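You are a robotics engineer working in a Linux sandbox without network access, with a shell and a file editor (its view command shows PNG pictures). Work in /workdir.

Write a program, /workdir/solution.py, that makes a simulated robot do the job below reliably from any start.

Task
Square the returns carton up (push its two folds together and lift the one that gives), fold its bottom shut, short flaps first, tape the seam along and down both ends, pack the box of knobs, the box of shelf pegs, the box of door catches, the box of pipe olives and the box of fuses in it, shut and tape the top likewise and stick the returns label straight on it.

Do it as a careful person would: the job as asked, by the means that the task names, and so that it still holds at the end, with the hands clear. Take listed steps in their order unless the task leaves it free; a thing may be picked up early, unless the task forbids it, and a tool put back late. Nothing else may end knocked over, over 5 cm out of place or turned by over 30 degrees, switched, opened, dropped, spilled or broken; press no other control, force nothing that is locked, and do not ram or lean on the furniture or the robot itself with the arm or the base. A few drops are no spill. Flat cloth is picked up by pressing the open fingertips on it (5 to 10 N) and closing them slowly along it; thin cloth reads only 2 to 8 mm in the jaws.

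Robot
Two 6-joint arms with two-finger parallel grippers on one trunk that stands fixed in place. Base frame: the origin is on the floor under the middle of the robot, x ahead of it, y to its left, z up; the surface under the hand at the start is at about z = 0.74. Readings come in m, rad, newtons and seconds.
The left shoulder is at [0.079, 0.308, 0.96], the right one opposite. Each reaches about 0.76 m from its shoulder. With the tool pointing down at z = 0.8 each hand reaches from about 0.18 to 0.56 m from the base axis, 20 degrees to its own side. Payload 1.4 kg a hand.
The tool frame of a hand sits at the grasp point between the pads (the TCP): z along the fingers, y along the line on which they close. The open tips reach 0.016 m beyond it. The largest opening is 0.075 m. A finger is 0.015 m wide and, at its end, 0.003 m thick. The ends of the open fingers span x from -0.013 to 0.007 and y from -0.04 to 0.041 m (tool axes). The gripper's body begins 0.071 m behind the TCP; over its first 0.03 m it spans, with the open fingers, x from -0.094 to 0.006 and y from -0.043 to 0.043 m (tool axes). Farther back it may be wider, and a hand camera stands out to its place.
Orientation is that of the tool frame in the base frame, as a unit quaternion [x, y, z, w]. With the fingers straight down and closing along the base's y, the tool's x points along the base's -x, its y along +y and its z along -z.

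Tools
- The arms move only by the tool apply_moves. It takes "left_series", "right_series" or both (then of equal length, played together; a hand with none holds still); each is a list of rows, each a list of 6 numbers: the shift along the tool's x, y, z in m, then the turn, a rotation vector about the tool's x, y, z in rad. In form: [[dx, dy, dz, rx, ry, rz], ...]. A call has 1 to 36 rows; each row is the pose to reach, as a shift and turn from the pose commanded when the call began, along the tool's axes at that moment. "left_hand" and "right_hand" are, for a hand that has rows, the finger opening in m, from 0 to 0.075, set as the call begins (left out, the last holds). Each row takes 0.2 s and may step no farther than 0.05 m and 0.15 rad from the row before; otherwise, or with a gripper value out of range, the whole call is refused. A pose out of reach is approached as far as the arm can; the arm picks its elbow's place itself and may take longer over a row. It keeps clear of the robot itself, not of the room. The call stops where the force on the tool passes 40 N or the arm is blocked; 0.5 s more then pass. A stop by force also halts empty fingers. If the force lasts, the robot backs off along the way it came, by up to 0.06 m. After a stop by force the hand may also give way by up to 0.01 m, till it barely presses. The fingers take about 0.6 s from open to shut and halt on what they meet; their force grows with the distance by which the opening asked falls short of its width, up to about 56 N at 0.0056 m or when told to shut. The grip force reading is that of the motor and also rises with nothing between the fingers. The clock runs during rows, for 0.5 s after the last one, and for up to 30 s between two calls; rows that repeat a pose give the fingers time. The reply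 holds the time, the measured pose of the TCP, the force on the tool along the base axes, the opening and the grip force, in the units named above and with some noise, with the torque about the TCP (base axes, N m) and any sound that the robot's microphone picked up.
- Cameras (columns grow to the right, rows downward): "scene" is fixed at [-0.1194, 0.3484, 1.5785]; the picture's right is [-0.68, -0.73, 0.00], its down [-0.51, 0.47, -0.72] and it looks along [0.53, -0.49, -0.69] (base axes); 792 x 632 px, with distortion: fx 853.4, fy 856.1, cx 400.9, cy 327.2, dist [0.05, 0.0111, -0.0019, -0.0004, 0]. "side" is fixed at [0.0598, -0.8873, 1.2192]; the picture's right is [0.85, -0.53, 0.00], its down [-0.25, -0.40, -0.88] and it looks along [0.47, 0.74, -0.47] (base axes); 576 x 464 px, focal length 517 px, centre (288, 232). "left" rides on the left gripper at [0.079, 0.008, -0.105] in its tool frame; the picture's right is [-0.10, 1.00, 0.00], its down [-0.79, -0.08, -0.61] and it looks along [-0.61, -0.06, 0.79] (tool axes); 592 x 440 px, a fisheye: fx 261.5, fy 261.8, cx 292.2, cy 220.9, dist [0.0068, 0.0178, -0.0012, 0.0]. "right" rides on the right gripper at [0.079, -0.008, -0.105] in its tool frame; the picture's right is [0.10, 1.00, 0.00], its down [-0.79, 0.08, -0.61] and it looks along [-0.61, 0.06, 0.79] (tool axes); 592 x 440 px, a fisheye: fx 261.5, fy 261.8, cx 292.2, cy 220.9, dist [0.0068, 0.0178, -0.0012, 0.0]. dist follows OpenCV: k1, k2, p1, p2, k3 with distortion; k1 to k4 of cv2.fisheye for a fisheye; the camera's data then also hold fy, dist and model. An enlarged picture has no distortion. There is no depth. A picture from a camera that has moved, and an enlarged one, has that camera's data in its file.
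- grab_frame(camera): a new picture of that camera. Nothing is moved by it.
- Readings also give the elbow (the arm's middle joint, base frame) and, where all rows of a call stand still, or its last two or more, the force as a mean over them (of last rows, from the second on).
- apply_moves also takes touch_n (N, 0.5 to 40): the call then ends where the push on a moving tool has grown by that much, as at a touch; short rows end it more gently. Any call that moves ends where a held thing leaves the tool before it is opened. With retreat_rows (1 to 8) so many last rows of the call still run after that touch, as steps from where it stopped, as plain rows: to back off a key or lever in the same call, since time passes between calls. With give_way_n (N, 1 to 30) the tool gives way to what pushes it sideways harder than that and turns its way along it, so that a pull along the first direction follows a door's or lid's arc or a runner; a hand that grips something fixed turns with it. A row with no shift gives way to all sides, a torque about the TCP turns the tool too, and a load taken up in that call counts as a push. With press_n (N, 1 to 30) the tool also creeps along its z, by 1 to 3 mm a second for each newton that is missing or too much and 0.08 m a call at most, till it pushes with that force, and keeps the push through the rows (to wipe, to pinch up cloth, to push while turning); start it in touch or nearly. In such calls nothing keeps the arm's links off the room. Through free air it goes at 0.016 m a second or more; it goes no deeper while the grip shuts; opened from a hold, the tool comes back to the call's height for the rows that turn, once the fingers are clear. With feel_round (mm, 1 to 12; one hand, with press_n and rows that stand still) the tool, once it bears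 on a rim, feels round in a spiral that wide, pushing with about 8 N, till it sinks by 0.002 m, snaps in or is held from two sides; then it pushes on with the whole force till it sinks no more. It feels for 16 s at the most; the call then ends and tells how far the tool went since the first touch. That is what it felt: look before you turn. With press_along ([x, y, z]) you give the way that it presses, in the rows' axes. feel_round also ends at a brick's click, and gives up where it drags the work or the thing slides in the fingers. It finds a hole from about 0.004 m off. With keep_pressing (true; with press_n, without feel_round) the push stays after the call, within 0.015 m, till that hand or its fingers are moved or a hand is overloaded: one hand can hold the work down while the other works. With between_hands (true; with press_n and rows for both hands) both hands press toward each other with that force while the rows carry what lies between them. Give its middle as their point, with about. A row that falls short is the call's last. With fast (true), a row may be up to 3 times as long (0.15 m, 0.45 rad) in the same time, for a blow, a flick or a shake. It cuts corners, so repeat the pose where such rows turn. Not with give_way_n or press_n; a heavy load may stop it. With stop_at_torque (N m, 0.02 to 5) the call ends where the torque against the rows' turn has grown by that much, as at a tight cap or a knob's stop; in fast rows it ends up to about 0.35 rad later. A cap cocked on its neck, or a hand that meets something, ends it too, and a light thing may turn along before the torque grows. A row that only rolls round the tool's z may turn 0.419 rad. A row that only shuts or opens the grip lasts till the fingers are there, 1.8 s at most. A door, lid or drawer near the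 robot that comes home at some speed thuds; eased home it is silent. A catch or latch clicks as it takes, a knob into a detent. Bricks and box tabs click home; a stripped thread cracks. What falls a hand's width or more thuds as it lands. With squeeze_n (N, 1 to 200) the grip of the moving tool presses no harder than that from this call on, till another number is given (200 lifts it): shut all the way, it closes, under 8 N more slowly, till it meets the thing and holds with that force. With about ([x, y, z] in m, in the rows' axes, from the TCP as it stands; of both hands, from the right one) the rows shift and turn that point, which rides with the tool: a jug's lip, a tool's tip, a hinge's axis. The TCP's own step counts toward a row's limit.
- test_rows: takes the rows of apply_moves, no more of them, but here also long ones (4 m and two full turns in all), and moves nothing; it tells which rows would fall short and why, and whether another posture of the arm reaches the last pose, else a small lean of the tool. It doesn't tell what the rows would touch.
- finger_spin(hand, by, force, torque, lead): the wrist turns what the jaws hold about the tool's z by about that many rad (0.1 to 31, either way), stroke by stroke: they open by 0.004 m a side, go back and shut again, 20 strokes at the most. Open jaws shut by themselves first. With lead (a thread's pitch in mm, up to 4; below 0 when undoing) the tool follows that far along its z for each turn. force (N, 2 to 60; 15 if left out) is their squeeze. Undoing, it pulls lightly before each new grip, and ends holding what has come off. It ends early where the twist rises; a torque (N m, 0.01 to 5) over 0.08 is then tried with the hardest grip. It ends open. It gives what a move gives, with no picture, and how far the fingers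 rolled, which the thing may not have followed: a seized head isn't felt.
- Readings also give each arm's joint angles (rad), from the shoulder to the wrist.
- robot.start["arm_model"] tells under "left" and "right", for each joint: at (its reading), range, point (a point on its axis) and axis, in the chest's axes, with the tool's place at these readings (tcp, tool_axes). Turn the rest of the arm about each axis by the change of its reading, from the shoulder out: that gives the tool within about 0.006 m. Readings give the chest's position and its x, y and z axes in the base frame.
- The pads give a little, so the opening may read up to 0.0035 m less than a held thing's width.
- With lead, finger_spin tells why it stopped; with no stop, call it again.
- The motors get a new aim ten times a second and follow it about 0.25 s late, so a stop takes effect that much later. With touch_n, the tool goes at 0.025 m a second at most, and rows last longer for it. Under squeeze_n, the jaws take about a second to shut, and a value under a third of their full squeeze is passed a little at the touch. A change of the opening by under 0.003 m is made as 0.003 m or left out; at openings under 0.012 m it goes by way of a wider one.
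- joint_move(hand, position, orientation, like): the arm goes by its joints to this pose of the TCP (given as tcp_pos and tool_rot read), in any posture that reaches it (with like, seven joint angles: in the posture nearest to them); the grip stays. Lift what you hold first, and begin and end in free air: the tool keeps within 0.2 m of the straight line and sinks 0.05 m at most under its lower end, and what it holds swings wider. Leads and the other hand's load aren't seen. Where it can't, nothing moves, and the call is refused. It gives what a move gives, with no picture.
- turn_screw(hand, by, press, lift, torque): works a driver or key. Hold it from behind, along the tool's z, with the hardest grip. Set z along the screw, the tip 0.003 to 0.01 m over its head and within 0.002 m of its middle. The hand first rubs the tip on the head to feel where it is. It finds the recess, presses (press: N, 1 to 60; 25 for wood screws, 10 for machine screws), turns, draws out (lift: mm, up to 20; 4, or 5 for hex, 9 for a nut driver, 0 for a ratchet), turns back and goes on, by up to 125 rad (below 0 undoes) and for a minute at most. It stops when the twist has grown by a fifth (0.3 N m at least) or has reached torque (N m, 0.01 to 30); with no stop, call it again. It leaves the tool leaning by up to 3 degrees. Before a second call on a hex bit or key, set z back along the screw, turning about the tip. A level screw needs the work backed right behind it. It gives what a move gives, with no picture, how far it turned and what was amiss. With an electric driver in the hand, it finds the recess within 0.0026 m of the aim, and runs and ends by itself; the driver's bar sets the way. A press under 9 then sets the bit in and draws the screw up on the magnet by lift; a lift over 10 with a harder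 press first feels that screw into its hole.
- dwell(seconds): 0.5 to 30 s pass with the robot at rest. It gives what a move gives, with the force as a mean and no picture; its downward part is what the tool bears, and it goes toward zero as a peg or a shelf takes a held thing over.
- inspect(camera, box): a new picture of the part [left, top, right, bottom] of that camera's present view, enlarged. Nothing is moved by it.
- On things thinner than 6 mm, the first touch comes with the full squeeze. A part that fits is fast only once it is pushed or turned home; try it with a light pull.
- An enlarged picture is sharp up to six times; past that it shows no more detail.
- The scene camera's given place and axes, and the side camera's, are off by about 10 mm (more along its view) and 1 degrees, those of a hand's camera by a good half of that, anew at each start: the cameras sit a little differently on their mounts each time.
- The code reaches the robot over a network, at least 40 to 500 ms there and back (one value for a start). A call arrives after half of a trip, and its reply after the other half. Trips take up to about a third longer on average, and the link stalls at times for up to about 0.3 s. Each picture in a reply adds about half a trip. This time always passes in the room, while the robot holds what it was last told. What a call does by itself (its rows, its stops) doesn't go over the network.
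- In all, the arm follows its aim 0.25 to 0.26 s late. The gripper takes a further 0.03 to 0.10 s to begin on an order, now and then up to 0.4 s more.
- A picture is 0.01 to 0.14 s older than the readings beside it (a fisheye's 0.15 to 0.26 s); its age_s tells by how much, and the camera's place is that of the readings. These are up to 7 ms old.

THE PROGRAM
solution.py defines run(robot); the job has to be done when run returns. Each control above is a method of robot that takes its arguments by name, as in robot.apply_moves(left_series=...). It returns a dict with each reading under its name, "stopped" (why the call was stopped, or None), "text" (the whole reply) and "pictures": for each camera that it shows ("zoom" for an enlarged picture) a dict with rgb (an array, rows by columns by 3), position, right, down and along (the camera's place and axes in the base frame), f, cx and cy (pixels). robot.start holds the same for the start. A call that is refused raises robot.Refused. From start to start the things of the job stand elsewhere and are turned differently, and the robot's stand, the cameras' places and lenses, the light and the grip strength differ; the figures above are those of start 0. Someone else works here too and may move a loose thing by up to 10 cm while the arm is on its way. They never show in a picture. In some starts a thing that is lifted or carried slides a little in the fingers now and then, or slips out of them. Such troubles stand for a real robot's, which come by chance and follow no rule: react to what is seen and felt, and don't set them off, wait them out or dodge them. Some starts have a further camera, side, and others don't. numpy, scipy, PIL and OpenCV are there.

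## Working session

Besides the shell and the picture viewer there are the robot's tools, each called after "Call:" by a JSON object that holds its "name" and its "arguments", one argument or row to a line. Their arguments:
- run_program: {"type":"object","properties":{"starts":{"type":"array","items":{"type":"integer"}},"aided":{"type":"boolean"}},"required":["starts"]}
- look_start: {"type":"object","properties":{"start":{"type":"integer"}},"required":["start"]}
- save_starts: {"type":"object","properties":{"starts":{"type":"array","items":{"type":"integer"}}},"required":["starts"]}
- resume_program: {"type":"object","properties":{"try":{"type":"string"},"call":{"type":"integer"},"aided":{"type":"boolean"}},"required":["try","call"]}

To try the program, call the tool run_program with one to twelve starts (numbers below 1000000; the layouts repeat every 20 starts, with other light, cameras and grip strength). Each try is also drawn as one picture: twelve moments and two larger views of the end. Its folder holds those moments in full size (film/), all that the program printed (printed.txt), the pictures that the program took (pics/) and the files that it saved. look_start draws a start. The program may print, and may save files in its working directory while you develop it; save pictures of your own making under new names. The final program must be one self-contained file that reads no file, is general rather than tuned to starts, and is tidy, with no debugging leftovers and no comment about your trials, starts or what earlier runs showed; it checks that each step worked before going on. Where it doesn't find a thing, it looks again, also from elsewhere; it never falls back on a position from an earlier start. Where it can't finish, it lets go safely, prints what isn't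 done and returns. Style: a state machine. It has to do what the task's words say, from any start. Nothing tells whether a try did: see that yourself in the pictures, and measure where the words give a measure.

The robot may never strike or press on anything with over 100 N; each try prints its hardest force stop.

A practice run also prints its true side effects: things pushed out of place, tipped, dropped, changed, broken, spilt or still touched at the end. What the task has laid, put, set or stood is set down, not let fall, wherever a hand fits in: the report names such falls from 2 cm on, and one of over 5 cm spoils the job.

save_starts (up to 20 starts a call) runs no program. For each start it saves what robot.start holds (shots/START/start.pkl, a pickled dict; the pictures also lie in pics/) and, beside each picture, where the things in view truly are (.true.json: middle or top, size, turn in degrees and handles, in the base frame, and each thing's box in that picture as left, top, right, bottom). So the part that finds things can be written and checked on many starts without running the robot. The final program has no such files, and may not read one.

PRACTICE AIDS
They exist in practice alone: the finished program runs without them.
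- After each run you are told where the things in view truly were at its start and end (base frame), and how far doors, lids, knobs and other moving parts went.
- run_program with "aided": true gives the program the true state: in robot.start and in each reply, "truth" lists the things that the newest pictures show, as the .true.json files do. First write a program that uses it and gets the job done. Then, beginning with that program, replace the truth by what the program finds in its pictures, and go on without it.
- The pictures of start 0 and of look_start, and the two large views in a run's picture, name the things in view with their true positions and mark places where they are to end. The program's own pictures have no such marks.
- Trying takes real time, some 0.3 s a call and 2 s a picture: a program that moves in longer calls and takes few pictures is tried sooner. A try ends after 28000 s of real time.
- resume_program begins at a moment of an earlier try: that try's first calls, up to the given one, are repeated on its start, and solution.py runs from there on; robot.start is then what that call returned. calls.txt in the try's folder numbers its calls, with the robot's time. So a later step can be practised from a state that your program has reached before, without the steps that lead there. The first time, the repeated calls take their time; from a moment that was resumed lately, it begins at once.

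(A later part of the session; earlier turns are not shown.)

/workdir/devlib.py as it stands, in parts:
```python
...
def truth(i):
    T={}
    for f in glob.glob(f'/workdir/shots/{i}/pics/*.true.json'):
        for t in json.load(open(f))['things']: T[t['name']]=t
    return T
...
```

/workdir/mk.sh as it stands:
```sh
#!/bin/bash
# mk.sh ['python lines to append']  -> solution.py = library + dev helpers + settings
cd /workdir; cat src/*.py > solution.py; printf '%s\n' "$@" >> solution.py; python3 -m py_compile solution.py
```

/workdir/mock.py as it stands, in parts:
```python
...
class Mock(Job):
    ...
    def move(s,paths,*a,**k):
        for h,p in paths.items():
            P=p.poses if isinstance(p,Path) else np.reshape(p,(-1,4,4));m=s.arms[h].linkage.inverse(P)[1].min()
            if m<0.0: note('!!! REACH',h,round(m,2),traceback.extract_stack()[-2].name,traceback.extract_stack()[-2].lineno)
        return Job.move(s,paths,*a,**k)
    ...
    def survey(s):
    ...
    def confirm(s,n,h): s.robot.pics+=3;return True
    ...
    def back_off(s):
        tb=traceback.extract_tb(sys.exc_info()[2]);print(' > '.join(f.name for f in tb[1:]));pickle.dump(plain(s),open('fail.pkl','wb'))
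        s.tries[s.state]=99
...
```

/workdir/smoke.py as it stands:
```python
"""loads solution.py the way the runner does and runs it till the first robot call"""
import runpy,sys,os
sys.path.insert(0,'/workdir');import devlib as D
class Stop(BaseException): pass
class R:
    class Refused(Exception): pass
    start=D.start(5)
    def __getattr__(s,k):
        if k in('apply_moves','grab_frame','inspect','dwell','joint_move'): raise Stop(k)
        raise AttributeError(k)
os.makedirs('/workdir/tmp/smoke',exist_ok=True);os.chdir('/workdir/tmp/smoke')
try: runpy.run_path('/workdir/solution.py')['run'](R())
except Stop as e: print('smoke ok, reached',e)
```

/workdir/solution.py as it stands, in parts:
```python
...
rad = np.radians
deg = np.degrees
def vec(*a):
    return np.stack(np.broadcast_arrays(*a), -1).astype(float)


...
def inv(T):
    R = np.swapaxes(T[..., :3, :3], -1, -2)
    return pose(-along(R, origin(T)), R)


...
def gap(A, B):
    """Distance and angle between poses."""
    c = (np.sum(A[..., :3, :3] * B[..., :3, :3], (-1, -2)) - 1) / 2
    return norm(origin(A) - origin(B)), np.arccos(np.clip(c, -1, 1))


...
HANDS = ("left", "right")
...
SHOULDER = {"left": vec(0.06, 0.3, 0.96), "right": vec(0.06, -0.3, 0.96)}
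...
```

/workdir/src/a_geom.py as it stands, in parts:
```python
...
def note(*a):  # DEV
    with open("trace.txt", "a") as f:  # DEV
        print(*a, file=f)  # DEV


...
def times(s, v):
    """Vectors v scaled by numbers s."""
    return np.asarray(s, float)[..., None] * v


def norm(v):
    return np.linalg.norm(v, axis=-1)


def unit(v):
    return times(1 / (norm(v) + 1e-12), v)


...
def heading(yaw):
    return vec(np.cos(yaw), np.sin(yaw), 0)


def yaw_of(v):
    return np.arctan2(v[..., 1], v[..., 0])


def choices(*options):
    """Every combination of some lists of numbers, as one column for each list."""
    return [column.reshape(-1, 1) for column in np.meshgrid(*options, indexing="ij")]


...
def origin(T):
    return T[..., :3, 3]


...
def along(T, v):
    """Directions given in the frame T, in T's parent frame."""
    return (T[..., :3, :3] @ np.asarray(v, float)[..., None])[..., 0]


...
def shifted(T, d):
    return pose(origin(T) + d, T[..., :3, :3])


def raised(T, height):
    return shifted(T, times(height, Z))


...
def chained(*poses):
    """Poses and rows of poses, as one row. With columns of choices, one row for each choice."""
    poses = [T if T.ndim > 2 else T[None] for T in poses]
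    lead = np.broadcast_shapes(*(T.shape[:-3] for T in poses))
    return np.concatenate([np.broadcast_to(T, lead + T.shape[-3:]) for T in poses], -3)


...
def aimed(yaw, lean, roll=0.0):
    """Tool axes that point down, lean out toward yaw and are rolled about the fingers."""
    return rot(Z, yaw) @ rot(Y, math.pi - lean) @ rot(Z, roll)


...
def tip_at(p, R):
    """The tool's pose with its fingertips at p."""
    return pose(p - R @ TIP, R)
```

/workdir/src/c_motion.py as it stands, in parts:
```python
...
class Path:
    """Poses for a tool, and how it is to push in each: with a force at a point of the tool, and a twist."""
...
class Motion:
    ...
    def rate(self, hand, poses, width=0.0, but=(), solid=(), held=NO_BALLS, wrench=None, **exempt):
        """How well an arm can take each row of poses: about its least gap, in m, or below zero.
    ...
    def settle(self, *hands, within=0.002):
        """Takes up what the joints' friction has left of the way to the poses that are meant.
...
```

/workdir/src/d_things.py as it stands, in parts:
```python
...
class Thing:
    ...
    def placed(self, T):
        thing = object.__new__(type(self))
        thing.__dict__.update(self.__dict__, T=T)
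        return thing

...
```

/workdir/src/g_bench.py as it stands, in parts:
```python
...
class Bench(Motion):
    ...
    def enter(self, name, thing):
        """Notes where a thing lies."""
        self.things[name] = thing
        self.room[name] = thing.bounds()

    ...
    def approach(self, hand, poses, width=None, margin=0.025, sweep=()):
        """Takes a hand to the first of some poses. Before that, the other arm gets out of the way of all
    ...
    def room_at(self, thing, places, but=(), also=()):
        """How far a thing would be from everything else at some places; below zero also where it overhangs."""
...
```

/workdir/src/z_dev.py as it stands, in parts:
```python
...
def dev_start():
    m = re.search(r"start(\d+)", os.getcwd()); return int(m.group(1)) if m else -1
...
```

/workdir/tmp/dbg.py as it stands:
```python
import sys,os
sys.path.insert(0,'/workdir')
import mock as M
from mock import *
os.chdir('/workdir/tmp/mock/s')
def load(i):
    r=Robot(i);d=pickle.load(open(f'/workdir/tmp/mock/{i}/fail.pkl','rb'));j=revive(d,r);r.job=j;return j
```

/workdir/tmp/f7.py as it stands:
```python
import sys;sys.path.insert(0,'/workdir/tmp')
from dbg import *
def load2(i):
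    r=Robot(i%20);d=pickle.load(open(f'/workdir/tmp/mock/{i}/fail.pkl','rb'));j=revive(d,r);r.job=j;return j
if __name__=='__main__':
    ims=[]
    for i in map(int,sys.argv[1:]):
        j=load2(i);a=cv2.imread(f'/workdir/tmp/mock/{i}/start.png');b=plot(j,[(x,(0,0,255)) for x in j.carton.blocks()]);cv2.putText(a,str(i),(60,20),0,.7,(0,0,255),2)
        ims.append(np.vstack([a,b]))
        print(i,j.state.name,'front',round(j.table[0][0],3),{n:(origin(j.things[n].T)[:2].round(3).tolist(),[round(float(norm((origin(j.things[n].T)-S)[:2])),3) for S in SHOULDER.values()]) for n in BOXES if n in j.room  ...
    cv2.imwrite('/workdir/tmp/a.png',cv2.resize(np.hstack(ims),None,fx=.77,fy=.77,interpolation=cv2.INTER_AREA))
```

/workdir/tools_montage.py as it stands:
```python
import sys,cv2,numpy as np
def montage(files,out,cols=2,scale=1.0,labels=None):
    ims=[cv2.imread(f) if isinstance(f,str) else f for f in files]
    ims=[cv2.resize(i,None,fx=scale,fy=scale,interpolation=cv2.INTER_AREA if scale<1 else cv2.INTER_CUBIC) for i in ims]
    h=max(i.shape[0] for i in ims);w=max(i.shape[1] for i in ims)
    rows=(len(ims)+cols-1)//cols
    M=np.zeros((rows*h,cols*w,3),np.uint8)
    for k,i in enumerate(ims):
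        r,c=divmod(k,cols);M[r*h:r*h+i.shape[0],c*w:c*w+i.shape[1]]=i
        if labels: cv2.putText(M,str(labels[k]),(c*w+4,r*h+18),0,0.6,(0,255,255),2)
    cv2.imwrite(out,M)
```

```bash
cd /workdir; cat src/c_motion.py
```

```text
# ----------------------------------------------------------------------------
# Moving the arms.
# ----------------------------------------------------------------------------
ROW_TIME, ROW_SHIFT, ROW_TURN, ROWS = 0.2, 0.049, 0.148, 36
SIDE = {"left": 1, "right": -1}
PARKED = {hand: pose((0.27, 0.5 * side, 1.0), aimed(0.75 * side, 0.35)) for hand, side in SIDE.items()}


class Slipped(Trouble):
    """A held thing has left the fingers."""


class Blocked(Trouble):
    """An arm can't follow its command."""


class Crowded(Trouble):
    """The robot would stop a move, since it takes an arm too near itself or the other one."""


class Path:
    """Poses for a tool, and how it is to push in each: with a force at a point of the tool, and a twist."""

    def __init__(self, poses, force=NOWHERE, point=TIP, twist=NOWHERE):
        self.poses = np.reshape(poses, (-1, 4, 4))
        force = np.broadcast_to(force, (len(self.poses), 3))
        self.wrench = np.hstack([force, twist + np.cross(along(self.poses, point), force)])


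class Arm:
    """One arm: where it is, where it is meant to be, and what it holds."""

    def __init__(self, hand, reply):
        self.hand = hand
        self.linkage = AS_READ[hand]
        self.read(reply)
        self.rest()
        self.let_go()

    def read(self, reply):
        R = Rotation.from_quat(reply[self.hand + "_tool_rot"]).as_matrix()
        self.reported = pose(reply[self.hand + "_tcp_pos"], R)
        self.readings = AS_READ[self.hand].inverse(self.reported)[0]
        self.angles = reply[self.hand + "_joint angles"]
        self.width = reply[self.hand + "_gripper_width"]

    def rest(self):
        """Takes the present posture for the one that is commanded."""
        self.meant = self.sent = self.readings
        self.wrench, self.trend, self.trim = np.zeros((3, 6))

    def take(self, weight, middle, balls=NO_BALLS):
        self.weight, self.middle, self.held = weight, middle, balls

    def let_go(self):
        self.take(0.0, NOWHERE)

    @property
    def joints(self):
        """The readings, less what the joints give under the present load."""
        return self.readings - self.linkage.give * (self.sent - self.readings)

    @property
    def now(self):
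        return self.linkage.forward(self.joints)

    @property
    def goal(self):
        return self.linkage.forward(self.meant)

    def balls(self, Q=None, width=None):
        return self.linkage.balls(self.joints if Q is None else Q, self.width if width is None else width, self.held)

    def bearing(self, poses, wrench):
        """The postures for some poses, and those to command so that the soft joints hold them under load."""
        Q = self.linkage.inverse(poses)[0]
        load = np.concatenate(np.broadcast_arrays(Z, np.cross(along(poses, self.middle), Z)), -1) * self.weight
        return Q, Q + self.linkage.torques(Q, wrench + load) * (1 + self.linkage.give) / STIFFNESS

    def strain(self, poses, loaded):
        """How far commanded postures lie ahead of their poses, as a share of what an arm bears for long."""
        distance, angle = gap(self.linkage.forward(loaded), poses)
        return np.maximum(distance / 0.12, angle / 0.42)

    def commands(self, poses, wrench, brief=False):
        """The postures to command for a row of poses, each joint led by as much as friction holds it back."""
        (Q, loaded), trends = self.bearing(poses, wrench), []
        if not brief:
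            loaded = Q + times(1 / np.maximum(self.strain(poses, loaded), 1), loaded - Q)
        for step in np.diff(np.vstack([self.meant, Q]), axis=0):
            self.trend = np.clip(self.trend + step / 0.006, -1, 1)
            trends.append(self.trend)
        self.meant, self.wrench = Q[-1], wrench[-1]
        return np.clip(loaded + FRICTION_LAG * trends + self.trim, JOINT_LOW, JOINT_HIGH)


class Motion:
    """Plans free ways for the two arms, and turns poses in the base frame into rows."""

    def __init__(self, robot):
        self.robot = robot
        self.arms = {hand: Arm(hand, robot.start) for hand in HANDS}
        self.room = dict(FIXTURES)
        self.heard = []

    def read(self, reply):
        for arm in self.arms.values():
            arm.read(reply)
        self.heard += [sound.strip() for sound in str(reply.get("heard") or "").split(",") if sound]
        self.reply = reply  # DEV
        return reply

    def blocks(self, but=()):
        return [b for name, blocks in self.room.items() if name not in but for b in blocks]

    def rate(self, hand, poses, width=0.0, but=(), solid=(), held=NO_BALLS, wrench=None, **exempt):
        """How well an arm can take each row of poses: about its least gap, in m, or below zero.
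        A stretched elbow rates low, since the force readings run wild there."""
        arm = self.arms[hand]
        Q, spare = arm.linkage.inverse(poses)
        if wrench is not None:
            loaded = arm.bearing(poses, wrench)[1]
            spare = np.minimum(spare, 0.05 + np.minimum(loaded - JOINT_LOW, JOINT_HIGH - loaded).min(-1))
        spare = np.atleast_1d(spare.min(-1))
        score, reached = spare - 1, spare > 0.04
        if reached.any():
            Q = Q.reshape(-1, *Q.shape[-2:])[reached]
            gaps = gaps_of(arm.linkage.balls(Q, width, held), [*self.blocks(but), *solid], **exempt)
            gaps = np.minimum(gaps, 0.0025 + 0.07 * np.maximum(Q[..., 2] - STRETCHED, 0))
            score[reached] = np.minimum(gaps.min(-1), 0.08 * spare[reached])
        return score

    def move(self, paths, speed=0.1, turn=0.7, grip=None, hold=0, brief=False, **options):
        """Takes each hand of paths through its poses, all in step, and sets the grips that are named."""
        paths = {hand: path if isinstance(path, Path) else Path(path) for hand, path in paths.items()}
        count = max([len(path.poses) for path in paths.values()] + [1])
        ways, lengths = {}, np.zeros(count)
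        for hand in {*paths, *(grip or ())}:
            arm = self.arms[hand]
            poses, wrench = arm.goal[None], arm.wrench[None]
            if hand in paths:
                poses, wrench = np.concatenate([poses, paths[hand].poses]), np.vstack([wrench, paths[hand].wrench])
            index = np.minimum(np.arange(count + 1), len(poses) - 1)
            ways[hand] = poses[index], wrench[index]
            told = arm.linkage.forward(arm.bearing(*ways[hand])[1])
            distance, angle = gap(told[:-1], told[1:])
            lengths = np.max([lengths, distance / (speed * ROW_TIME), angle / (turn * ROW_TIME)], 0)
        marks = np.concatenate([[0], np.cumsum(lengths + 1e-6)])
        stops = [0] + [marks[i + 1] for i in range(count) if i == count - 1 or lengths[i:i + 2].max() > 1]
        rows = np.concatenate([np.linspace(a, b, math.ceil(b - a) + 1)[1:] for a, b in zip(stops, stops[1:])])
        place = np.interp(np.pad(rows, (0, hold), "edge"), marks, np.arange(count + 1))
        i = np.minimum(place.astype(int), count - 1)
        s = place - i
        self.send({hand: self.arms[hand].commands(between(poses[i], poses[i + 1], s),
                                                  wrench[i] + times(s, wrench[i + 1] - wrench[i]), brief)
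                   for hand, (poses, wrench) in ways.items()}, grip, **options)

    def send(self, postures, grip=None, tested=False, **options):
        """Plays rows of postures, with more of them between those that lie too far apart."""
        postures = {hand: np.vstack([self.arms[hand].sent, Q]) for hand, Q in postures.items()}
        while True:
            poses = {hand: AS_READ[hand].forward(Q) for hand, Q in postures.items()}
            steps = [np.maximum(*np.divide(gap(T[:-1], T[1:]), [[ROW_SHIFT], [ROW_TURN]])) for T in poses.values()]
            long = np.flatnonzero(np.max(steps, 0) > 1)
            if not len(long):
                break
            postures = {hand: np.insert(Q, long + 1, (Q[long] + Q[long + 1]) / 2, 0) for hand, Q in postures.items()}
        call = {hand + "_hand": float(np.clip(width, 0, OPEN)) for hand, width in (grip or {}).items()}
        first = 0
        while first < len(steps[0]):
            rows = {hand: inv(T[first]) @ T[first + 1:first + 1 + ROWS] for hand, T in poses.items()}
            wide = np.max([gap(S, pose())[1] for S in rows.values()], 0) > 2.6
            n = int(np.argmax(wide)) if wide.any() else len(wide)
            series = {hand + "_series": np.hstack([origin(S), rotvec(S[:, :3, :3])])[:n].round(6).tolist() for hand, S in rows.items()}
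            if tested and any("fall short" in key for key in self.robot.test_rows(**series)):
                note("!!! crowded", self.robot.test_rows(**series)["text"][:200])  # DEV
                for arm in map(self.arms.get, postures):
                    arm.meant, arm.wrench = arm.joints, np.zeros(6)
                raise Crowded("the arms are in each other's way")
            reply = self.read(self.robot.apply_moves(**series, **call, **options))
            first, call = first + n, {}
            for hand, Q in postures.items():
                self.arms[hand].sent = Q[first]
            self.trace(postures, first == len(steps[0]))  # DEV
            self.check(reply, postures)

    def check(self, reply, hands):
        """Raises Trouble if a call was cut short, with the commanded poses known again."""
        short = [key for key in reply if key.startswith(("left hand", "right hand"))]
        if not reply["stopped"] and not short:
            return
        for hand in sorted(HANDS, key=lambda hand: hand in hands):
            self.anchor(self.arms[hand])
        why = reply["stopped"] or short[0]
        if "robot's body" in reply["text"]:
            self.room["robot"] = [(T, half + 0.01) for T, half in self.room["robot"]]
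        raise (Slipped if "left the tool" in why else Blocked if "blocked" in why else Trouble)(why.split(";")[0])

    def anchor(self, arm):
        """Commands an arm to stay where it is, with what it holds."""
        arm.rest()
        Q, loaded = arm.bearing(arm.goal, arm.wrench)
        arm.sent = arm.readings + loaded - Q
        T = AS_READ[arm.hand].forward(arm.sent)
        try:
            self.read(self.robot.joint_move(hand=arm.hand, position=origin(T).tolist(), like=arm.angles,
                                            orientation=Rotation.from_matrix(T[:3, :3]).as_quat().tolist()))
        except self.robot.Refused:
            arm.rest()

    def grip(self, widths, hold=2, **options):
        self.move({}, grip=widths, hold=hold, **options)

    def off_course(self, hand):
        arm = self.arms[hand]
        return origin(arm.now) - origin(arm.goal)

    def settle(self, *hands, within=0.002):
        """Takes up what the joints' friction has left of the way to the poses that are meant.
        A hand that is farther off has met something, and is left as it is. An arm that reaches far out sways,
        and is given time to come to rest."""
        for most in (0.014, 0.022, 0.022):
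            swaying, postures = {hand: [self.arms[hand].sent] * 2 for hand in hands if self.arms[hand].meant[2] < SWAYING}, {}
            if swaying:
                self.send(swaying)
            for arm in map(self.arms.get, hands):
                distance, angle = gap(arm.now, arm.goal)
                if within < max(distance, 0.1 * angle) < most:
                    left = np.clip(arm.linkage.step(arm.meant, nudge_between(arm.now, arm.goal)), -0.06, 0.06)
                    trend = np.where(np.abs(left) > 0.002, np.sign(left), arm.trend)
                    arm.trim = arm.trim + np.where(trend * arm.trend > 0, left, 0)
                    arm.trend = trend
                    postures[arm.hand] = arm.commands(arm.goal[None], arm.wrench[None]).repeat(2, 0)
            if not postures:
                return
            self.send(postures)
            hands, within = list(postures), 1.4 * within

    def way(self, hand, T, width, other, margin, wary=0.0):
        """Postures along a free way to a pose, with the other arm in the posture given, if any; or None.
        A wary way keeps so much farther from that arm."""
        arm, solid = self.arms[hand], self.blocks()
        partner = (vec(0, 0, -9)[None], vec(0.0)) if other is None else self.arms[OTHER[hand]].balls(other)
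        goal = np.clip(arm.linkage.inverse(T)[0], JOINT_LOW, JOINT_HIGH)
        if gaps_of(arm.balls(goal, width), [], other=partner) < 0.002:
            return None

        def gaps(Q):
            """Besides the gaps: the wrist stays ahead of the shoulder, and the elbow bent."""
            out = dot(arm.linkage.chain(Q)[0][..., 4, :] - SHOULDER[hand], heading(Q[..., 0]))
            balls = arm.balls(Q, width)
            bent = np.minimum(out - 0.03, 0.1 * (Q[..., 2] - STRETCHED))
            return np.stack([np.minimum(gaps_of(balls, solid), bent), off_balls(*balls, *partner) - wary], -1)

        return route(arm.meant, goal, gaps, margin)

    def ways(self, goals, widths, margin, wary=0.0):
        """A free way for each hand, if they go one after the other; or None."""
        orders = [list(goals), list(goals)[::-1]][:len(goals)]
        for order, margin in [(order, m) for m in (margin, margin / 2, margin / 5) for order in orders]:
            ways, other = {}, self.arms[OTHER[order[0]]].joints
            for hand in order:
                ways[hand] = self.way(hand, goals[hand], widths[hand], other, margin, wary)
                if ways[hand] is None:
                    break
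                other = ways[hand][-1]
            else:
                return ways
        for hand in goals: note("  no way", hand, origin(self.arms[hand].now).round(2), origin(goals[hand]).round(2), "other", origin(self.arms[OTHER[hand]].now).round(2), [(n, round(float(gaps_of(self.arms[hand].balls(Q, widths[hand]), b)), 3)) for Q in (self.arms[hand].meant, self.arms[hand].linkage.inverse(goals[hand])[0]) for n, b in self.room.items() if gaps_of(self.arms[hand].balls(Q, widths[hand]), b) < 0.01], [round(float(gaps_of(self.arms[hand].balls(Q, widths[hand]), [], other=self.arms[OTHER[hand]].balls())), 3) for Q in (self.arms[hand].meant, self.arms[hand].linkage.inverse(goals[hand])[0])])  # DEV
        return None

    def travel(self, goals, grip=None, margin=0.025):
        """Goes to poses through free air, round whatever is in the way."""
        grip = grip or {}
        widths = {hand: max(self.arms[hand].width, grip.get(hand, 0)) for hand in goals}
        for wary in (0, 0.015, 0.03, 0.05):
            ways = self.ways(goals, widths, margin, wary)
            if ways is None and len(goals) == 2 and goals is not PARKED:
                self.travel(PARKED)
                ways = self.ways(goals, widths, margin, wary)
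            if ways is None:
                break
            with contextlib.suppress(Crowded):
                return self.follow(ways, widths, grip, margin + 2 * wary)
        raise Trouble("an arm finds no free way")

    def follow(self, ways, widths, grip, margin):
        """Takes the arms along free ways: both at once where they keep a margin between them, else in turn."""
        turns = [{hand: Q} for hand, Q in ways.items()]
        if len(ways) == 2:
            count = max(map(len, ways.values()))
            both = {hand: ndimage.zoom(Q, (count / len(Q), 1), order=1, mode="nearest") for hand, Q in ways.items()}
            left, right = (self.arms[hand].balls(both[hand], widths[hand]) for hand in HANDS)
            if off_balls(*left, *right).min() > margin:
                turns = [both]
        for postures in turns:
            for hand in postures:
                self.arms[hand].trim = np.zeros(6)
            self.move({hand: self.arms[hand].linkage.forward(Q) for hand, Q in postures.items()}, 0.23, 0.68,
                      {hand: grip[hand] for hand in postures if hand in grip}, hold=1, tested=True)

    def calls(self):  # DEV
        return getattr(self.robot, "_n", 1) - 1 + getattr(self, "base", 0)  # DEV

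    def trace(self, hands, last):  # DEV
        reply = self.reply  # DEV
        s = f"[{self.calls()}] t={reply['time_s']:.1f}"  # DEV
        for h in sorted(hands):  # DEV
            arm = self.arms[h]  # DEV
            e = (origin(arm.now) - origin(arm.goal)) * 1000 * last  # DEV
            a = deg(gap(arm.now, arm.goal)[1]) * last  # DEV
            s += f" {h[0]} p={(origin(arm.now) * 1000).round().astype(int).tolist()} e={e.round().astype(int).tolist()} a={a:.0f}{' q=%.2f/%.2f' % (arm.readings[2], arm.sent[2]) if arm.readings[2] < 0.85 else ''} F={np.round(reply[h + '_force']).astype(int).tolist()} w={arm.width * 1000:.0f}{'/%.0f' % reply[h + '_gripper_force'] if reply[h + '_gripper_force'] > 3 and arm.width > 0.0009 else ''}".replace(", ", ",")  # DEV
        s += "".join(f" | {k}: {v}" for k, v in reply.items() if v and not k.startswith(("left_", "right_", "chest", "text", "time_s", "pictures", "truth", "arm_model", "stops so", "stopped in")) and "joints allow" not in k)  # DEV
        note("   ", s[:300])  # DEV
```

```bash
cd /workdir; cat > tmp/tow1.py <<'E'
import sys;sys.path.insert(0,'/workdir/tmp')
from f7 import *
for i,name in((22,'fuses'),(33,'pipe olives'),(68,'fuses'),(108,'pipe olives')):
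    j=load2(i);box=j.things[name];print(i,box.size)
    for hand in HANDS:
      for ahead in (-0.008,0,0.01,'edge'):
        turn,lean,roll=(v[:,0] for v in choices(rad(np.arange(-30,31,10)),rad(np.arange(35,81,5)),rad([0,90,-90,180])))
        yaw=yaw_of(origin(box.T)-SHOULDER[hand])+turn
        d=heading(yaw_of(origin(box.T)-SHOULDER[hand]))
        a=ahead if ahead!='edge' else 1/np.max(np.abs(along(inv(box.T),d))/(box.size/2))+0.008
        start=tip_at(origin(box.T)+box.size[2]/2*Z+a*d-(0.005*Z if ahead=='edge' else 0),aimed(yaw,lean,roll))
        poses=np.stack([raised(start,0.03),start,shifted(start,-0.04*d)],1)
        room=j.rate(hand,poses,but=[name]);k=room.argmax()
        print('  ',hand,ahead,room[k].round(4),(room>0.002).sum(),deg(turn[k]).round(),deg(lean[k]).round(),deg(roll[k]).round(),'free',j.room_at(box,shifted(box.T,-0.04*d)[None],[name]).round(3))
E
./py tmp/tow1.py; ./py - <<'E'
import sys;sys.path.insert(0,'/workdir')
import devlib as D, numpy as np
for i in range(20):
    T=D.truth(i);L=np.array(T['returns label']['centre'][:2]);out=[]
    for n,t in T.items():
        if n.startswith('box of'):
            p=np.array(t['centre'][:2]);d=[np.hypot(p[0]-0.079,p[1]-s) for s in(0.308,-0.308)]
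            if min(d)>0.55: out.append((n[7:],p.round(2).tolist(),np.round(d,2).tolist(),'dl %.2f'%np.linalg.norm(p-L)))
    print(i,'label',L.round(2),out)
E
```

```text
22 [0.065 0.04  0.028]
   left -0.008 0.0182 29 20.0 40.0 90.0 free [-0.001]
   left 0 0.0206 22 20.0 45.0 90.0 free [-0.001]
   left 0.01 0.0181 20 20.0 45.0 90.0 free [-0.001]
   left edge 0.0158 8 10.0 45.0 90.0 free [-0.001]
   right -0.008 0.0207 94 0.0 45.0 0.0 free [0.005]
   right 0 0.0194 91 -20.0 50.0 0.0 free [0.005]
   right 0.01 0.0234 80 -10.0 40.0 90.0 free [0.005]
   right edge 0.0184 41 -10.0 45.0 90.0 free [0.005]
33 [0.06  0.042 0.032]
   left -0.008 0.0146 12 30.0 35.0 90.0 free [-0.001]
   left 0 0.0188 17 30.0 45.0 90.0 free [-0.001]
   left 0.01 0.0216 23 30.0 45.0 90.0 free [-0.001]
   left edge 0.0154 21 20.0 45.0 90.0 free [-0.001]
   right -0.008 0.0285 95 -10.0 45.0 90.0 free [0.029]
   right 0 0.0275 77 -10.0 45.0 90.0 free [0.029]
   right 0.01 0.0248 56 -10.0 45.0 90.0 free [0.029]
   right edge 0.0135 6 -20.0 50.0 90.0 free [0.029]
68 [0.065 0.04  0.028]
   left -0.008 -0.0089 0 30.0 60.0 90.0 free [-0.009]
   left 0 -0.0136 0 20.0 50.0 90.0 free [-0.009]
   left 0.01 -0.01 0 20.0 55.0 90.0 free [-0.009]
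   left edge -0.0188 0 20.0 65.0 90.0 free [-0.009]
   right -0.008 0.0173 23 30.0 65.0 -90.0 free [-0.001]
   right 0 0.0174 13 30.0 65.0 -90.0 free [-0.001]
   right 0.01 0.0141 7 30.0 65.0 -90.0 free [-0.001]
   right edge -0.0095 0 20.0 75.0 -90.0 free [-0.001]
108 [0.06  0.042 0.032]
   left -0.008 -0.0186 0 20.0 45.0 0.0 free [-0.011]
   left 0 -0.019 0 30.0 60.0 90.0 free [-0.011]
   left 0.01 -0.0152 0 30.0 65.0 90.0 free [-0.011]
   left edge -0.0182 0 20.0 65.0 90.0 free [-0.011]
   right -0.008 0.0146 17 0.0 50.0 90.0 free [-0.004]
   right 0 0.0099 10 0.0 55.0 90.0 free [-0.004]
   right 0.01 0.0099 4 0.0 55.0 90.0 free [-0.004]
   right edge -0.0097 0 30.0 80.0 -90.0 free [-0.004]
0 label [0.65 0.06] []
1 label [0.67 0.04] [('pipe olives', [0.58, -0.02], [0.6, 0.57], 'dl 0.12'), ('fuses', [0.68, -0.1], [0.73, 0.64], 'dl 0.14')]
2 label [0.61 0.12] [('fuses', [0.65, -0.01], [0.65, 0.64], 'dl 0.14')]
3 label [0.59 0.1 ] [('fuses', [0.59, -0.03], [0.62, 0.58], 'dl 0.14')]
4 label [0.53 0.06] []
5 label [0.53 0.1 ] [('pipe olives', [0.64, -0.01], [0.64, 0.63], 'dl 0.16'), ('fuses', [0.55, -0.01], [0.57, 0.56], 'dl 0.11')]
6 label [0.6 0.1] [('pipe olives', [0.74, -0.11], [0.79, 0.69], 'dl 0.26'), ('fuses', [0.62, -0.08], [0.66, 0.59], 'dl 0.18')]
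7 label [0.64 0.1 ] [('fuses', [0.62, -0.04], [0.64, 0.61], 'dl 0.14')]
8 label [0.62 0.09] []
9 label [0.57 0.22] [('pipe olives', [0.71, -0.04], [0.72, 0.68], 'dl 0.29'), ('fuses', [0.62, 0.04], [0.61, 0.65], 'dl 0.18')]
10 label [0.53 0.1 ] [('fuses', [0.61, -0.05], [0.64, 0.59], 'dl 0.17')]
11 label [0.52 0.22] [('pipe olives', [0.61, 0.09], [0.57, 0.66], 'dl 0.15')]
12 label [0.66 0.03] [('fuses', [0.71, -0.16], [0.79, 0.65], 'dl 0.20')]
13 label [0.54 0.21] [('fuses', [0.62, 0.06], [0.59, 0.65], 'dl 0.16')]
14 label [0.63 0.06] [('fuses', [0.72, -0.12], [0.77, 0.67], 'dl 0.19')]
15 label [0.55 0.14] []
16 label [0.58 0.12] [('fuses', [0.59, -0.03], [0.61, 0.58], 'dl 0.15')]
17 label [0.53 0.15] [('fuses', [0.67, 0.02], [0.65, 0.67], 'dl 0.18')]
18 label [0.63 0.1 ] [('fuses', [0.66, -0.04], [0.68, 0.64], 'dl 0.15')]
19 label [0.61 0.13] [('knobs', [0.54, -0.0], [0.56, 0.56], 'dl 0.15'), ('pipe olives', [0.67, -0.03], [0.68, 0.65], 'dl 0.17')]
```

```bash
cd /workdir; cat > tmp/e_tow.py <<'E'
def tow_try(self, name, hand, leans, rolls, ahead, force, aside=0):
    box, arm = self.things[name], self.arms[hand]
    turn, lean, roll = (v[:, 0] for v in choices(rad(np.arange(-30, 31, 10)), rad(leans), rad(rolls)))
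    out = yaw_of(origin(box.T) - SHOULDER[hand]); d = heading(out); pull = -0.04 * heading(out + rad(aside))
    a = ahead if ahead != "edge" else 1 / np.max(np.abs(along(inv(box.T), d)) / (box.size / 2)) + 0.008
    start = tip_at(origin(box.T) + box.size[2] / 2 * Z + a * d - (0.005 * Z if ahead == "edge" else 0), aimed(out + turn, lean, roll))
    poses = np.stack([raised(start, 0.035), start, shifted(start, pull)], 1)
    room = self.rate(hand, poses, but=[name]); k = int(np.argmax(np.minimum(room, 0.012) - 0.002 * np.abs(turn)))
    note("TOW", name, hand, "lean", deg(lean[k]), "roll", deg(roll[k]), "turn", deg(turn[k]), ahead, force, "pull", pull.round(3), "room", room[k].round(3), "free", self.room_at(box, shifted(box.T, pull)[None], [name]).round(3))
    if room[k] < 0.002: return
    self.approach(hand, poses[k], 0)
    self.confirm(name, hand)
    before = self.things[name].T
    _, start, end = shifted(poses[k], origin(before) - origin(box.T))
    self.move({hand: raised(start, 0.015)})
    self.settle(hand)
    self.move({hand: raised(start, -0.003)}, speed=0.04)
    self.move({hand: Path(chained(start, start, end), times(vec(0, 0.6 * force, 0.6 * force), unit(pull)) - force * Z)}, speed=0.05, hold=1)
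    self.move({hand: raised(arm.now, vec(0, 0.05))})
    self.enter(name, self.things[name].placed(shifted(before, 0.5 * pull)))
    self.confirm(name, hand)
    note("MOVED", (origin(self.things[name].T) - origin(before)).round(3), deg(gap(before, self.things[name].T)[1]).round())
def EXPERIMENT(self):
    self.survey()
    v = dev_start() // 20 % 3
    plan = [[("pipe olives", "right", [50, 55], [90, -90], 0.0, 3), ("fuses", "right", [45, 50], [90, -90], 0.0, 5), ("pipe olives", "right", [45], [90, -90], "edge", 3)],
            [("pipe olives", "right", [45, 50, 55], [0], 0.0, 3), ("fuses", "right", [40, 45], [0], 0.0, 5), ("pipe olives", "right", [60, 65], [90, -90], 0.0, 2)],
            [("pipe olives", "right", [50, 55, 60], [135, -135, 180], 0.0, 3), ("fuses", "right", [35, 40], [90, -90], 0.0, 2), ("pipe olives", "right", [45, 50], [90, -90], 0.0, 3, 50)]][v]
    for p in plan:
        try: tow_try(self, *p)
        except Trouble as t: note("!!!", t); self.back_off()
E
./mk.sh "$(cat tmp/e_tow.py)"; ./py smoke.py 2>&1 | tail -3
```

```text
smoke ok, reached grab_frame
```

Call:
{"name": "run_program", "arguments": {
  "starts": [6,26,46],
  "aided": true
}}

```text
start 6: the program ran to its end; ended at 79 s after 68 calls; force stops 0; side effects: none; picture: runs/090_start6/film.png
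truly, at the start (base frame, m): returns carton middle [0.461, -0.215, 0.742], turned -65.0 degrees; box of knobs middle [0.468, 0.015, 0.758], turned 83.0 degrees; returns carton inside top [0.421, -0.234, 0.828], turned -65.0 degrees; box of shelf pegs middle [0.454, 0.145, 0.755], turned 133.0 degrees; box of door catches middle [0.374, 0.012, 0.757], turned -123.0 degrees; box of pipe olives middle [0.744, -0.113, 0.756], turned 114.0 degrees; box of fuses middle [0.617, -0.077, 0.754], turned -147.0 degrees; returns label middle [0.597, 0.097, 0.815], turned -79.0 degrees; returns carton left bottom flap middle [0.365, -0.221, 0.749], turned to 0.0 degrees (shut 90.0, open 0.0); returns carton front bottom flap middle [0.376, -0.255, 0.742], turned to 0.0 degrees (shut 90.0, open 0.0); returns carton left wall middle [0.446, -0.183, 0.749], turned to 2.0 degrees (shut 90.0, open 0.0); returns carton back bottom flap middle [0.449, -0.408, 0.752], turned to 0.0 degrees (shut 90.0, open 0.0); returns carton right bottom flap middle [0.468, -0.438, 0.745], turned to -0.0 degrees (shut 90.0, open 0.0); returns carton back wall middle [0.534, -0.368, 0.752], turned to 178.0 degrees (shut 90.0, open 0.0); returns carton left top flap middle [0.527, -0.144, 0.749], turned to 0.0 degrees (shut 90.0, open 0.0); returns carton front top flap middle [0.546, -0.174, 0.742], turned to 0.0 degrees (shut 90.0, open 0.0)
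truly, at the end (base frame, m): returns carton middle [0.456, -0.219, 0.742], turned -62.0 degrees; box of knobs middle [0.468, 0.015, 0.758], turned 83.0 degrees; returns carton inside top [0.416, -0.24, 0.828], turned -62.0 degrees; box of shelf pegs middle [0.454, 0.145, 0.755], turned 133.0 degrees; box of door catches middle [0.374, 0.012, 0.757], turned -123.0 degrees; box of pipe olives middle [0.74, -0.113, 0.756], turned 115.0 degrees; box of fuses middle [0.58, -0.091, 0.754], turned -148.0 degrees; returns label middle [0.597, 0.097, 0.815], turned -79.0 degrees; returns carton left top flap middle [0.518, -0.146, 0.749], turned to 0.0 degrees (shut 90.0, open 0.0); returns carton front top flap middle [0.538, -0.175, 0.742], turned to 0.0 degrees (shut 90.0, open 0.0); returns carton left wall middle [0.439, -0.188, 0.749], turned to 2.0 degrees (shut 90.0, open 0.0); label feeder middle [0.623, 0.102, 0.777], turned -79.0 degrees; returns carton back top flap middle [0.618, -0.325, 0.752], turned to 0.0 degrees (shut 90.0, open 0.0); returns carton left bottom flap middle [0.36, -0.23, 0.749], turned to 0.0 degrees (shut 90.0, open 0.0); returns carton front bottom flap middle [0.373, -0.263, 0.742], turned to 0.0 degrees (shut 90.0, open 0.0); returns carton back wall middle [0.535, -0.369, 0.752], turned to 178.0 degrees (shut 90.0, open 0.0)
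truly, parts that move: returns carton left bottom flap turns from 90 (shut) to 0 (open) degrees: 0 at the start, 0 to 0 on the way, 0 at the end; returns carton front bottom flap turns from 90 (shut) to 0 (open) degrees: 0 at the start, 0 to 0 on the way, 0 at the end; returns carton left wall turns from 90 (shut) to 0 (open) degrees: 2 at the start, 2 to 2 on the way, 2 at the end; returns carton back bottom flap turns from 90 (shut) to 0 (open) degrees: 0 at the start, 0 to 0 on the way, 0 at the end; returns carton right bottom flap turns from 90 (shut) to 0 (open) degrees: -0 at the start, -0 to -0 on the way, -0 at the end; returns carton back wall turns from 90 (shut) to 0 (open) degrees: 178 at the start, 178 to 178 on the way, 178 at the end; returns carton left top flap turns from 90 (shut) to 0 (open) degrees: 0 at the start, 0 to 0 on the way, 0 at the end; returns carton front top flap turns from 90 (shut) to 0 (open) degrees: 0 at the start, 0 to 0 on the way, 0 at the end

start 26: the program ran to its end; ended at 103 s after 75 calls; force stops 0; side effects: none; picture: runs/090_start26/film.png
truly, at the start (base frame, m): returns carton middle [0.461, -0.215, 0.742], turned -65.0 degrees; box of knobs middle [0.468, 0.015, 0.758], turned 83.0 degrees; returns carton inside top [0.421, -0.234, 0.828], turned -65.0 degrees; box of shelf pegs middle [0.454, 0.145, 0.755], turned 133.0 degrees; box of door catches middle [0.374, 0.012, 0.757], turned -123.0 degrees; box of pipe olives middle [0.744, -0.113, 0.756], turned 114.0 degrees; box of fuses middle [0.617, -0.077, 0.754], turned -147.0 degrees; returns label middle [0.597, 0.097, 0.815], turned -79.0 degrees; returns carton left bottom flap middle [0.365, -0.221, 0.749], turned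 to 0.0 degrees (shut 90.0, open 0.0); returns carton front bottom flap middle [0.376, -0.255, 0.742], turned to 0.0 degrees (shut 90.0, open 0.0); returns carton left wall middle [0.446, -0.183, 0.749], turned to 2.0 degrees (shut 90.0, open 0.0); returns carton back bottom flap middle [0.449, -0.408, 0.752], turned to 0.0 degrees (shut 90.0, open 0.0); returns carton left top flap middle [0.527, -0.144, 0.749], turned to 0.0 degrees (shut 90.0, open 0.0); returns carton front top flap middle [0.546, -0.174, 0.742], turned to 0.0 degrees (shut 90.0, open 0.0); returns carton back wall middle [0.534, -0.368, 0.752], turned to 178.0 degrees (shut 90.0, open 0.0); returns carton right bottom flap middle [0.468, -0.438, 0.745], turned to -0.0 degrees (shut 90.0, open 0.0)
truly, at the end (base frame, m): returns carton middle [0.455, -0.219, 0.742], turned -62.0 degrees; box of knobs middle [0.468, 0.015, 0.758], turned 83.0 degrees; returns carton inside top [0.416, -0.24, 0.828], turned -62.0 degrees; box of shelf pegs middle [0.454, 0.145, 0.755], turned 133.0 degrees; box of door catches middle [0.374, 0.012, 0.757], turned -123.0 degrees; box of pipe olives middle [0.713, -0.116, 0.756], turned 135.0 degrees; box of fuses middle [0.581, -0.091, 0.754], turned -148.0 degrees; returns label middle [0.597, 0.097, 0.815], turned -79.0 degrees; returns carton front top flap middle [0.538, -0.175, 0.742], turned to -0.0 degrees (shut 90.0, open 0.0); returns carton left top flap middle [0.518, -0.145, 0.749], turned to 0.0 degrees (shut 90.0, open 0.0); returns carton back top flap middle [0.618, -0.325, 0.752], turned to 0.0 degrees (shut 90.0, open 0.0); label feeder middle [0.623, 0.102, 0.777], turned -79.0 degrees; returns carton right top flap middle [0.631, -0.357,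 0.745], turned to -0.0 degrees (shut 90.0, open 0.0); returns carton left wall middle [0.439, -0.188, 0.749], turned to 2.0 degrees (shut 90.0, open 0.0); returns carton back wall middle [0.535, -0.369, 0.752], turned to 178.0 degrees (shut 90.0, open 0.0); carton leaflet middle [0.906, -0.364, 0.873], turned -91.0 degrees
truly, parts that move: returns carton left bottom flap turns from 90 (shut) to 0 (open) degrees: 0 at the start, 0 to 0 on the way, 0 at the end; returns carton front bottom flap turns from 90 (shut) to 0 (open) degrees: 0 at the start, 0 to 0 on the way, 0 at the end; returns carton left wall turns from 90 (shut) to 0 (open) degrees: 2 at the start, 2 to 2 on the way, 2 at the end; returns carton back bottom flap turns from 90 (shut) to 0 (open) degrees: 0 at the start, 0 to 0 on the way, 0 at the end; returns carton left top flap turns from 90 (shut) to 0 (open) degrees: 0 at the start, 0 to 0 on the way, 0 at the end; returns carton front top flap turns from 90 (shut) to 0 (open) degrees: 0 at the start, 0 to 0 on the way, -0 at the end; returns carton back wall turns from 90 (shut) to 0 (open) degrees: 178 at the start, 178 to 178 on the way, 178 at the end; returns carton right bottom flap turns from 90 (shut) to 0 (open) degrees: -0 at the start, -0 to -0 on the way, -0 at the end

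start 46: the program ran to its end; ended at 112 s after 100 calls; force stops 0; side effects: none; picture: runs/090_start46/film.png
truly, at the start (base frame, m): returns carton middle [0.461, -0.215, 0.742], turned -65.0 degrees; box of knobs middle [0.468, 0.015, 0.758], turned 83.0 degrees; returns carton inside top [0.421, -0.234, 0.828], turned -65.0 degrees; box of shelf pegs middle [0.454, 0.145, 0.755], turned 133.0 degrees; box of door catches middle [0.374, 0.012, 0.757], turned -123.0 degrees; box of pipe olives middle [0.744, -0.113, 0.756], turned 114.0 degrees; box of fuses middle [0.617, -0.077, 0.754], turned -147.0 degrees; returns label middle [0.597, 0.097, 0.815], turned -79.0 degrees; returns carton left bottom flap middle [0.365, -0.221, 0.749], turned to 0.0 degrees (shut 90.0, open 0.0); returns carton front bottom flap middle [0.376, -0.255, 0.742], turned to 0.0 degrees (shut 90.0, open 0.0); returns carton left wall middle [0.446, -0.183, 0.749], turned to 2.0 degrees (shut 90.0, open 0.0); returns carton left top flap middle [0.527, -0.144, 0.749], turned to 0.0 degrees (shut 90.0, open 0.0); returns carton back bottom flap middle [0.449, -0.408, 0.752], turned to 0.0 degrees (shut 90.0, open 0.0); returns carton front top flap middle [0.546, -0.174, 0.742], turned to 0.0 degrees (shut 90.0, open 0.0); returns carton back wall middle [0.534, -0.368, 0.752], turned to 178.0 degrees (shut 90.0, open 0.0); returns carton right bottom flap middle [0.468, -0.438, 0.745], turned to -0.0 degrees (shut 90.0, open 0.0)
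truly, at the end (base frame, m): returns carton middle [0.45, -0.22, 0.742], turned -64.0 degrees; box of knobs middle [0.468, 0.015, 0.758], turned 83.0 degrees; returns carton inside top [0.41, -0.24, 0.829], turned -64.0 degrees; box of shelf pegs middle [0.454, 0.145, 0.755], turned 133.0 degrees; box of door catches middle [0.374, 0.012, 0.757], turned -123.0 degrees; box of pipe olives middle [0.739, -0.13, 0.756], turned 111.0 degrees; box of fuses middle [0.581, -0.089, 0.754], turned -147.0 degrees; returns label middle [0.597, 0.097, 0.815], turned -79.0 degrees; returns carton front top flap middle [0.534, -0.178, 0.742], turned to 0.0 degrees (shut 90.0, open 0.0); returns carton left top flap middle [0.515, -0.149, 0.749], turned to 0.0 degrees (shut 90.0, open 0.0); returns carton back top flap middle [0.61, -0.33, 0.752], turned to -0.0 degrees (shut 90.0, open 0.0); returns carton right top flap middle [0.622, -0.364, 0.745], turned to -0.1 degrees (shut 90.0, open 0.0); label feeder middle [0.623, 0.102, 0.777], turned -79.0 degrees; carton leaflet middle [0.906, -0.364, 0.873], turned -91.0 degrees; returns carton left wall middle [0.435, -0.189, 0.749], turned to 2.0 degrees (shut 90.0, open 0.0); returns carton back wall middle [0.526, -0.372, 0.752], turned to 178.0 degrees (shut 90.0, open 0.0)
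truly, parts that move: returns carton left bottom flap turns from 90 (shut) to 0 (open) degrees: 0 at the start, 0 to 0 on the way, 0 at the end; returns carton front bottom flap turns from 90 (shut) to 0 (open) degrees: 0 at the start, 0 to 0 on the way, 0 at the end; returns carton left wall turns from 90 (shut) to 0 (open) degrees: 2 at the start, 2 to 2 on the way, 2 at the end; returns carton left top flap turns from 90 (shut) to 0 (open) degrees: 0 at the start, 0 to 0 on the way, 0 at the end; returns carton back bottom flap turns from 90 (shut) to 0 (open) degrees: 0 at the start, 0 to 0 on the way, 0 at the end; returns carton front top flap turns from 90 (shut) to 0 (open) degrees: 0 at the start, 0 to 0 on the way, 0 at the end; returns carton back wall turns from 90 (shut) to 0 (open) degrees: 178 at the start, 178 to 178 on the way, 178 at the end; returns carton right bottom flap turns from 90 (shut) to 0 (open) degrees: -0 at the start, -0 to -0 on the way, -0 at the end
```

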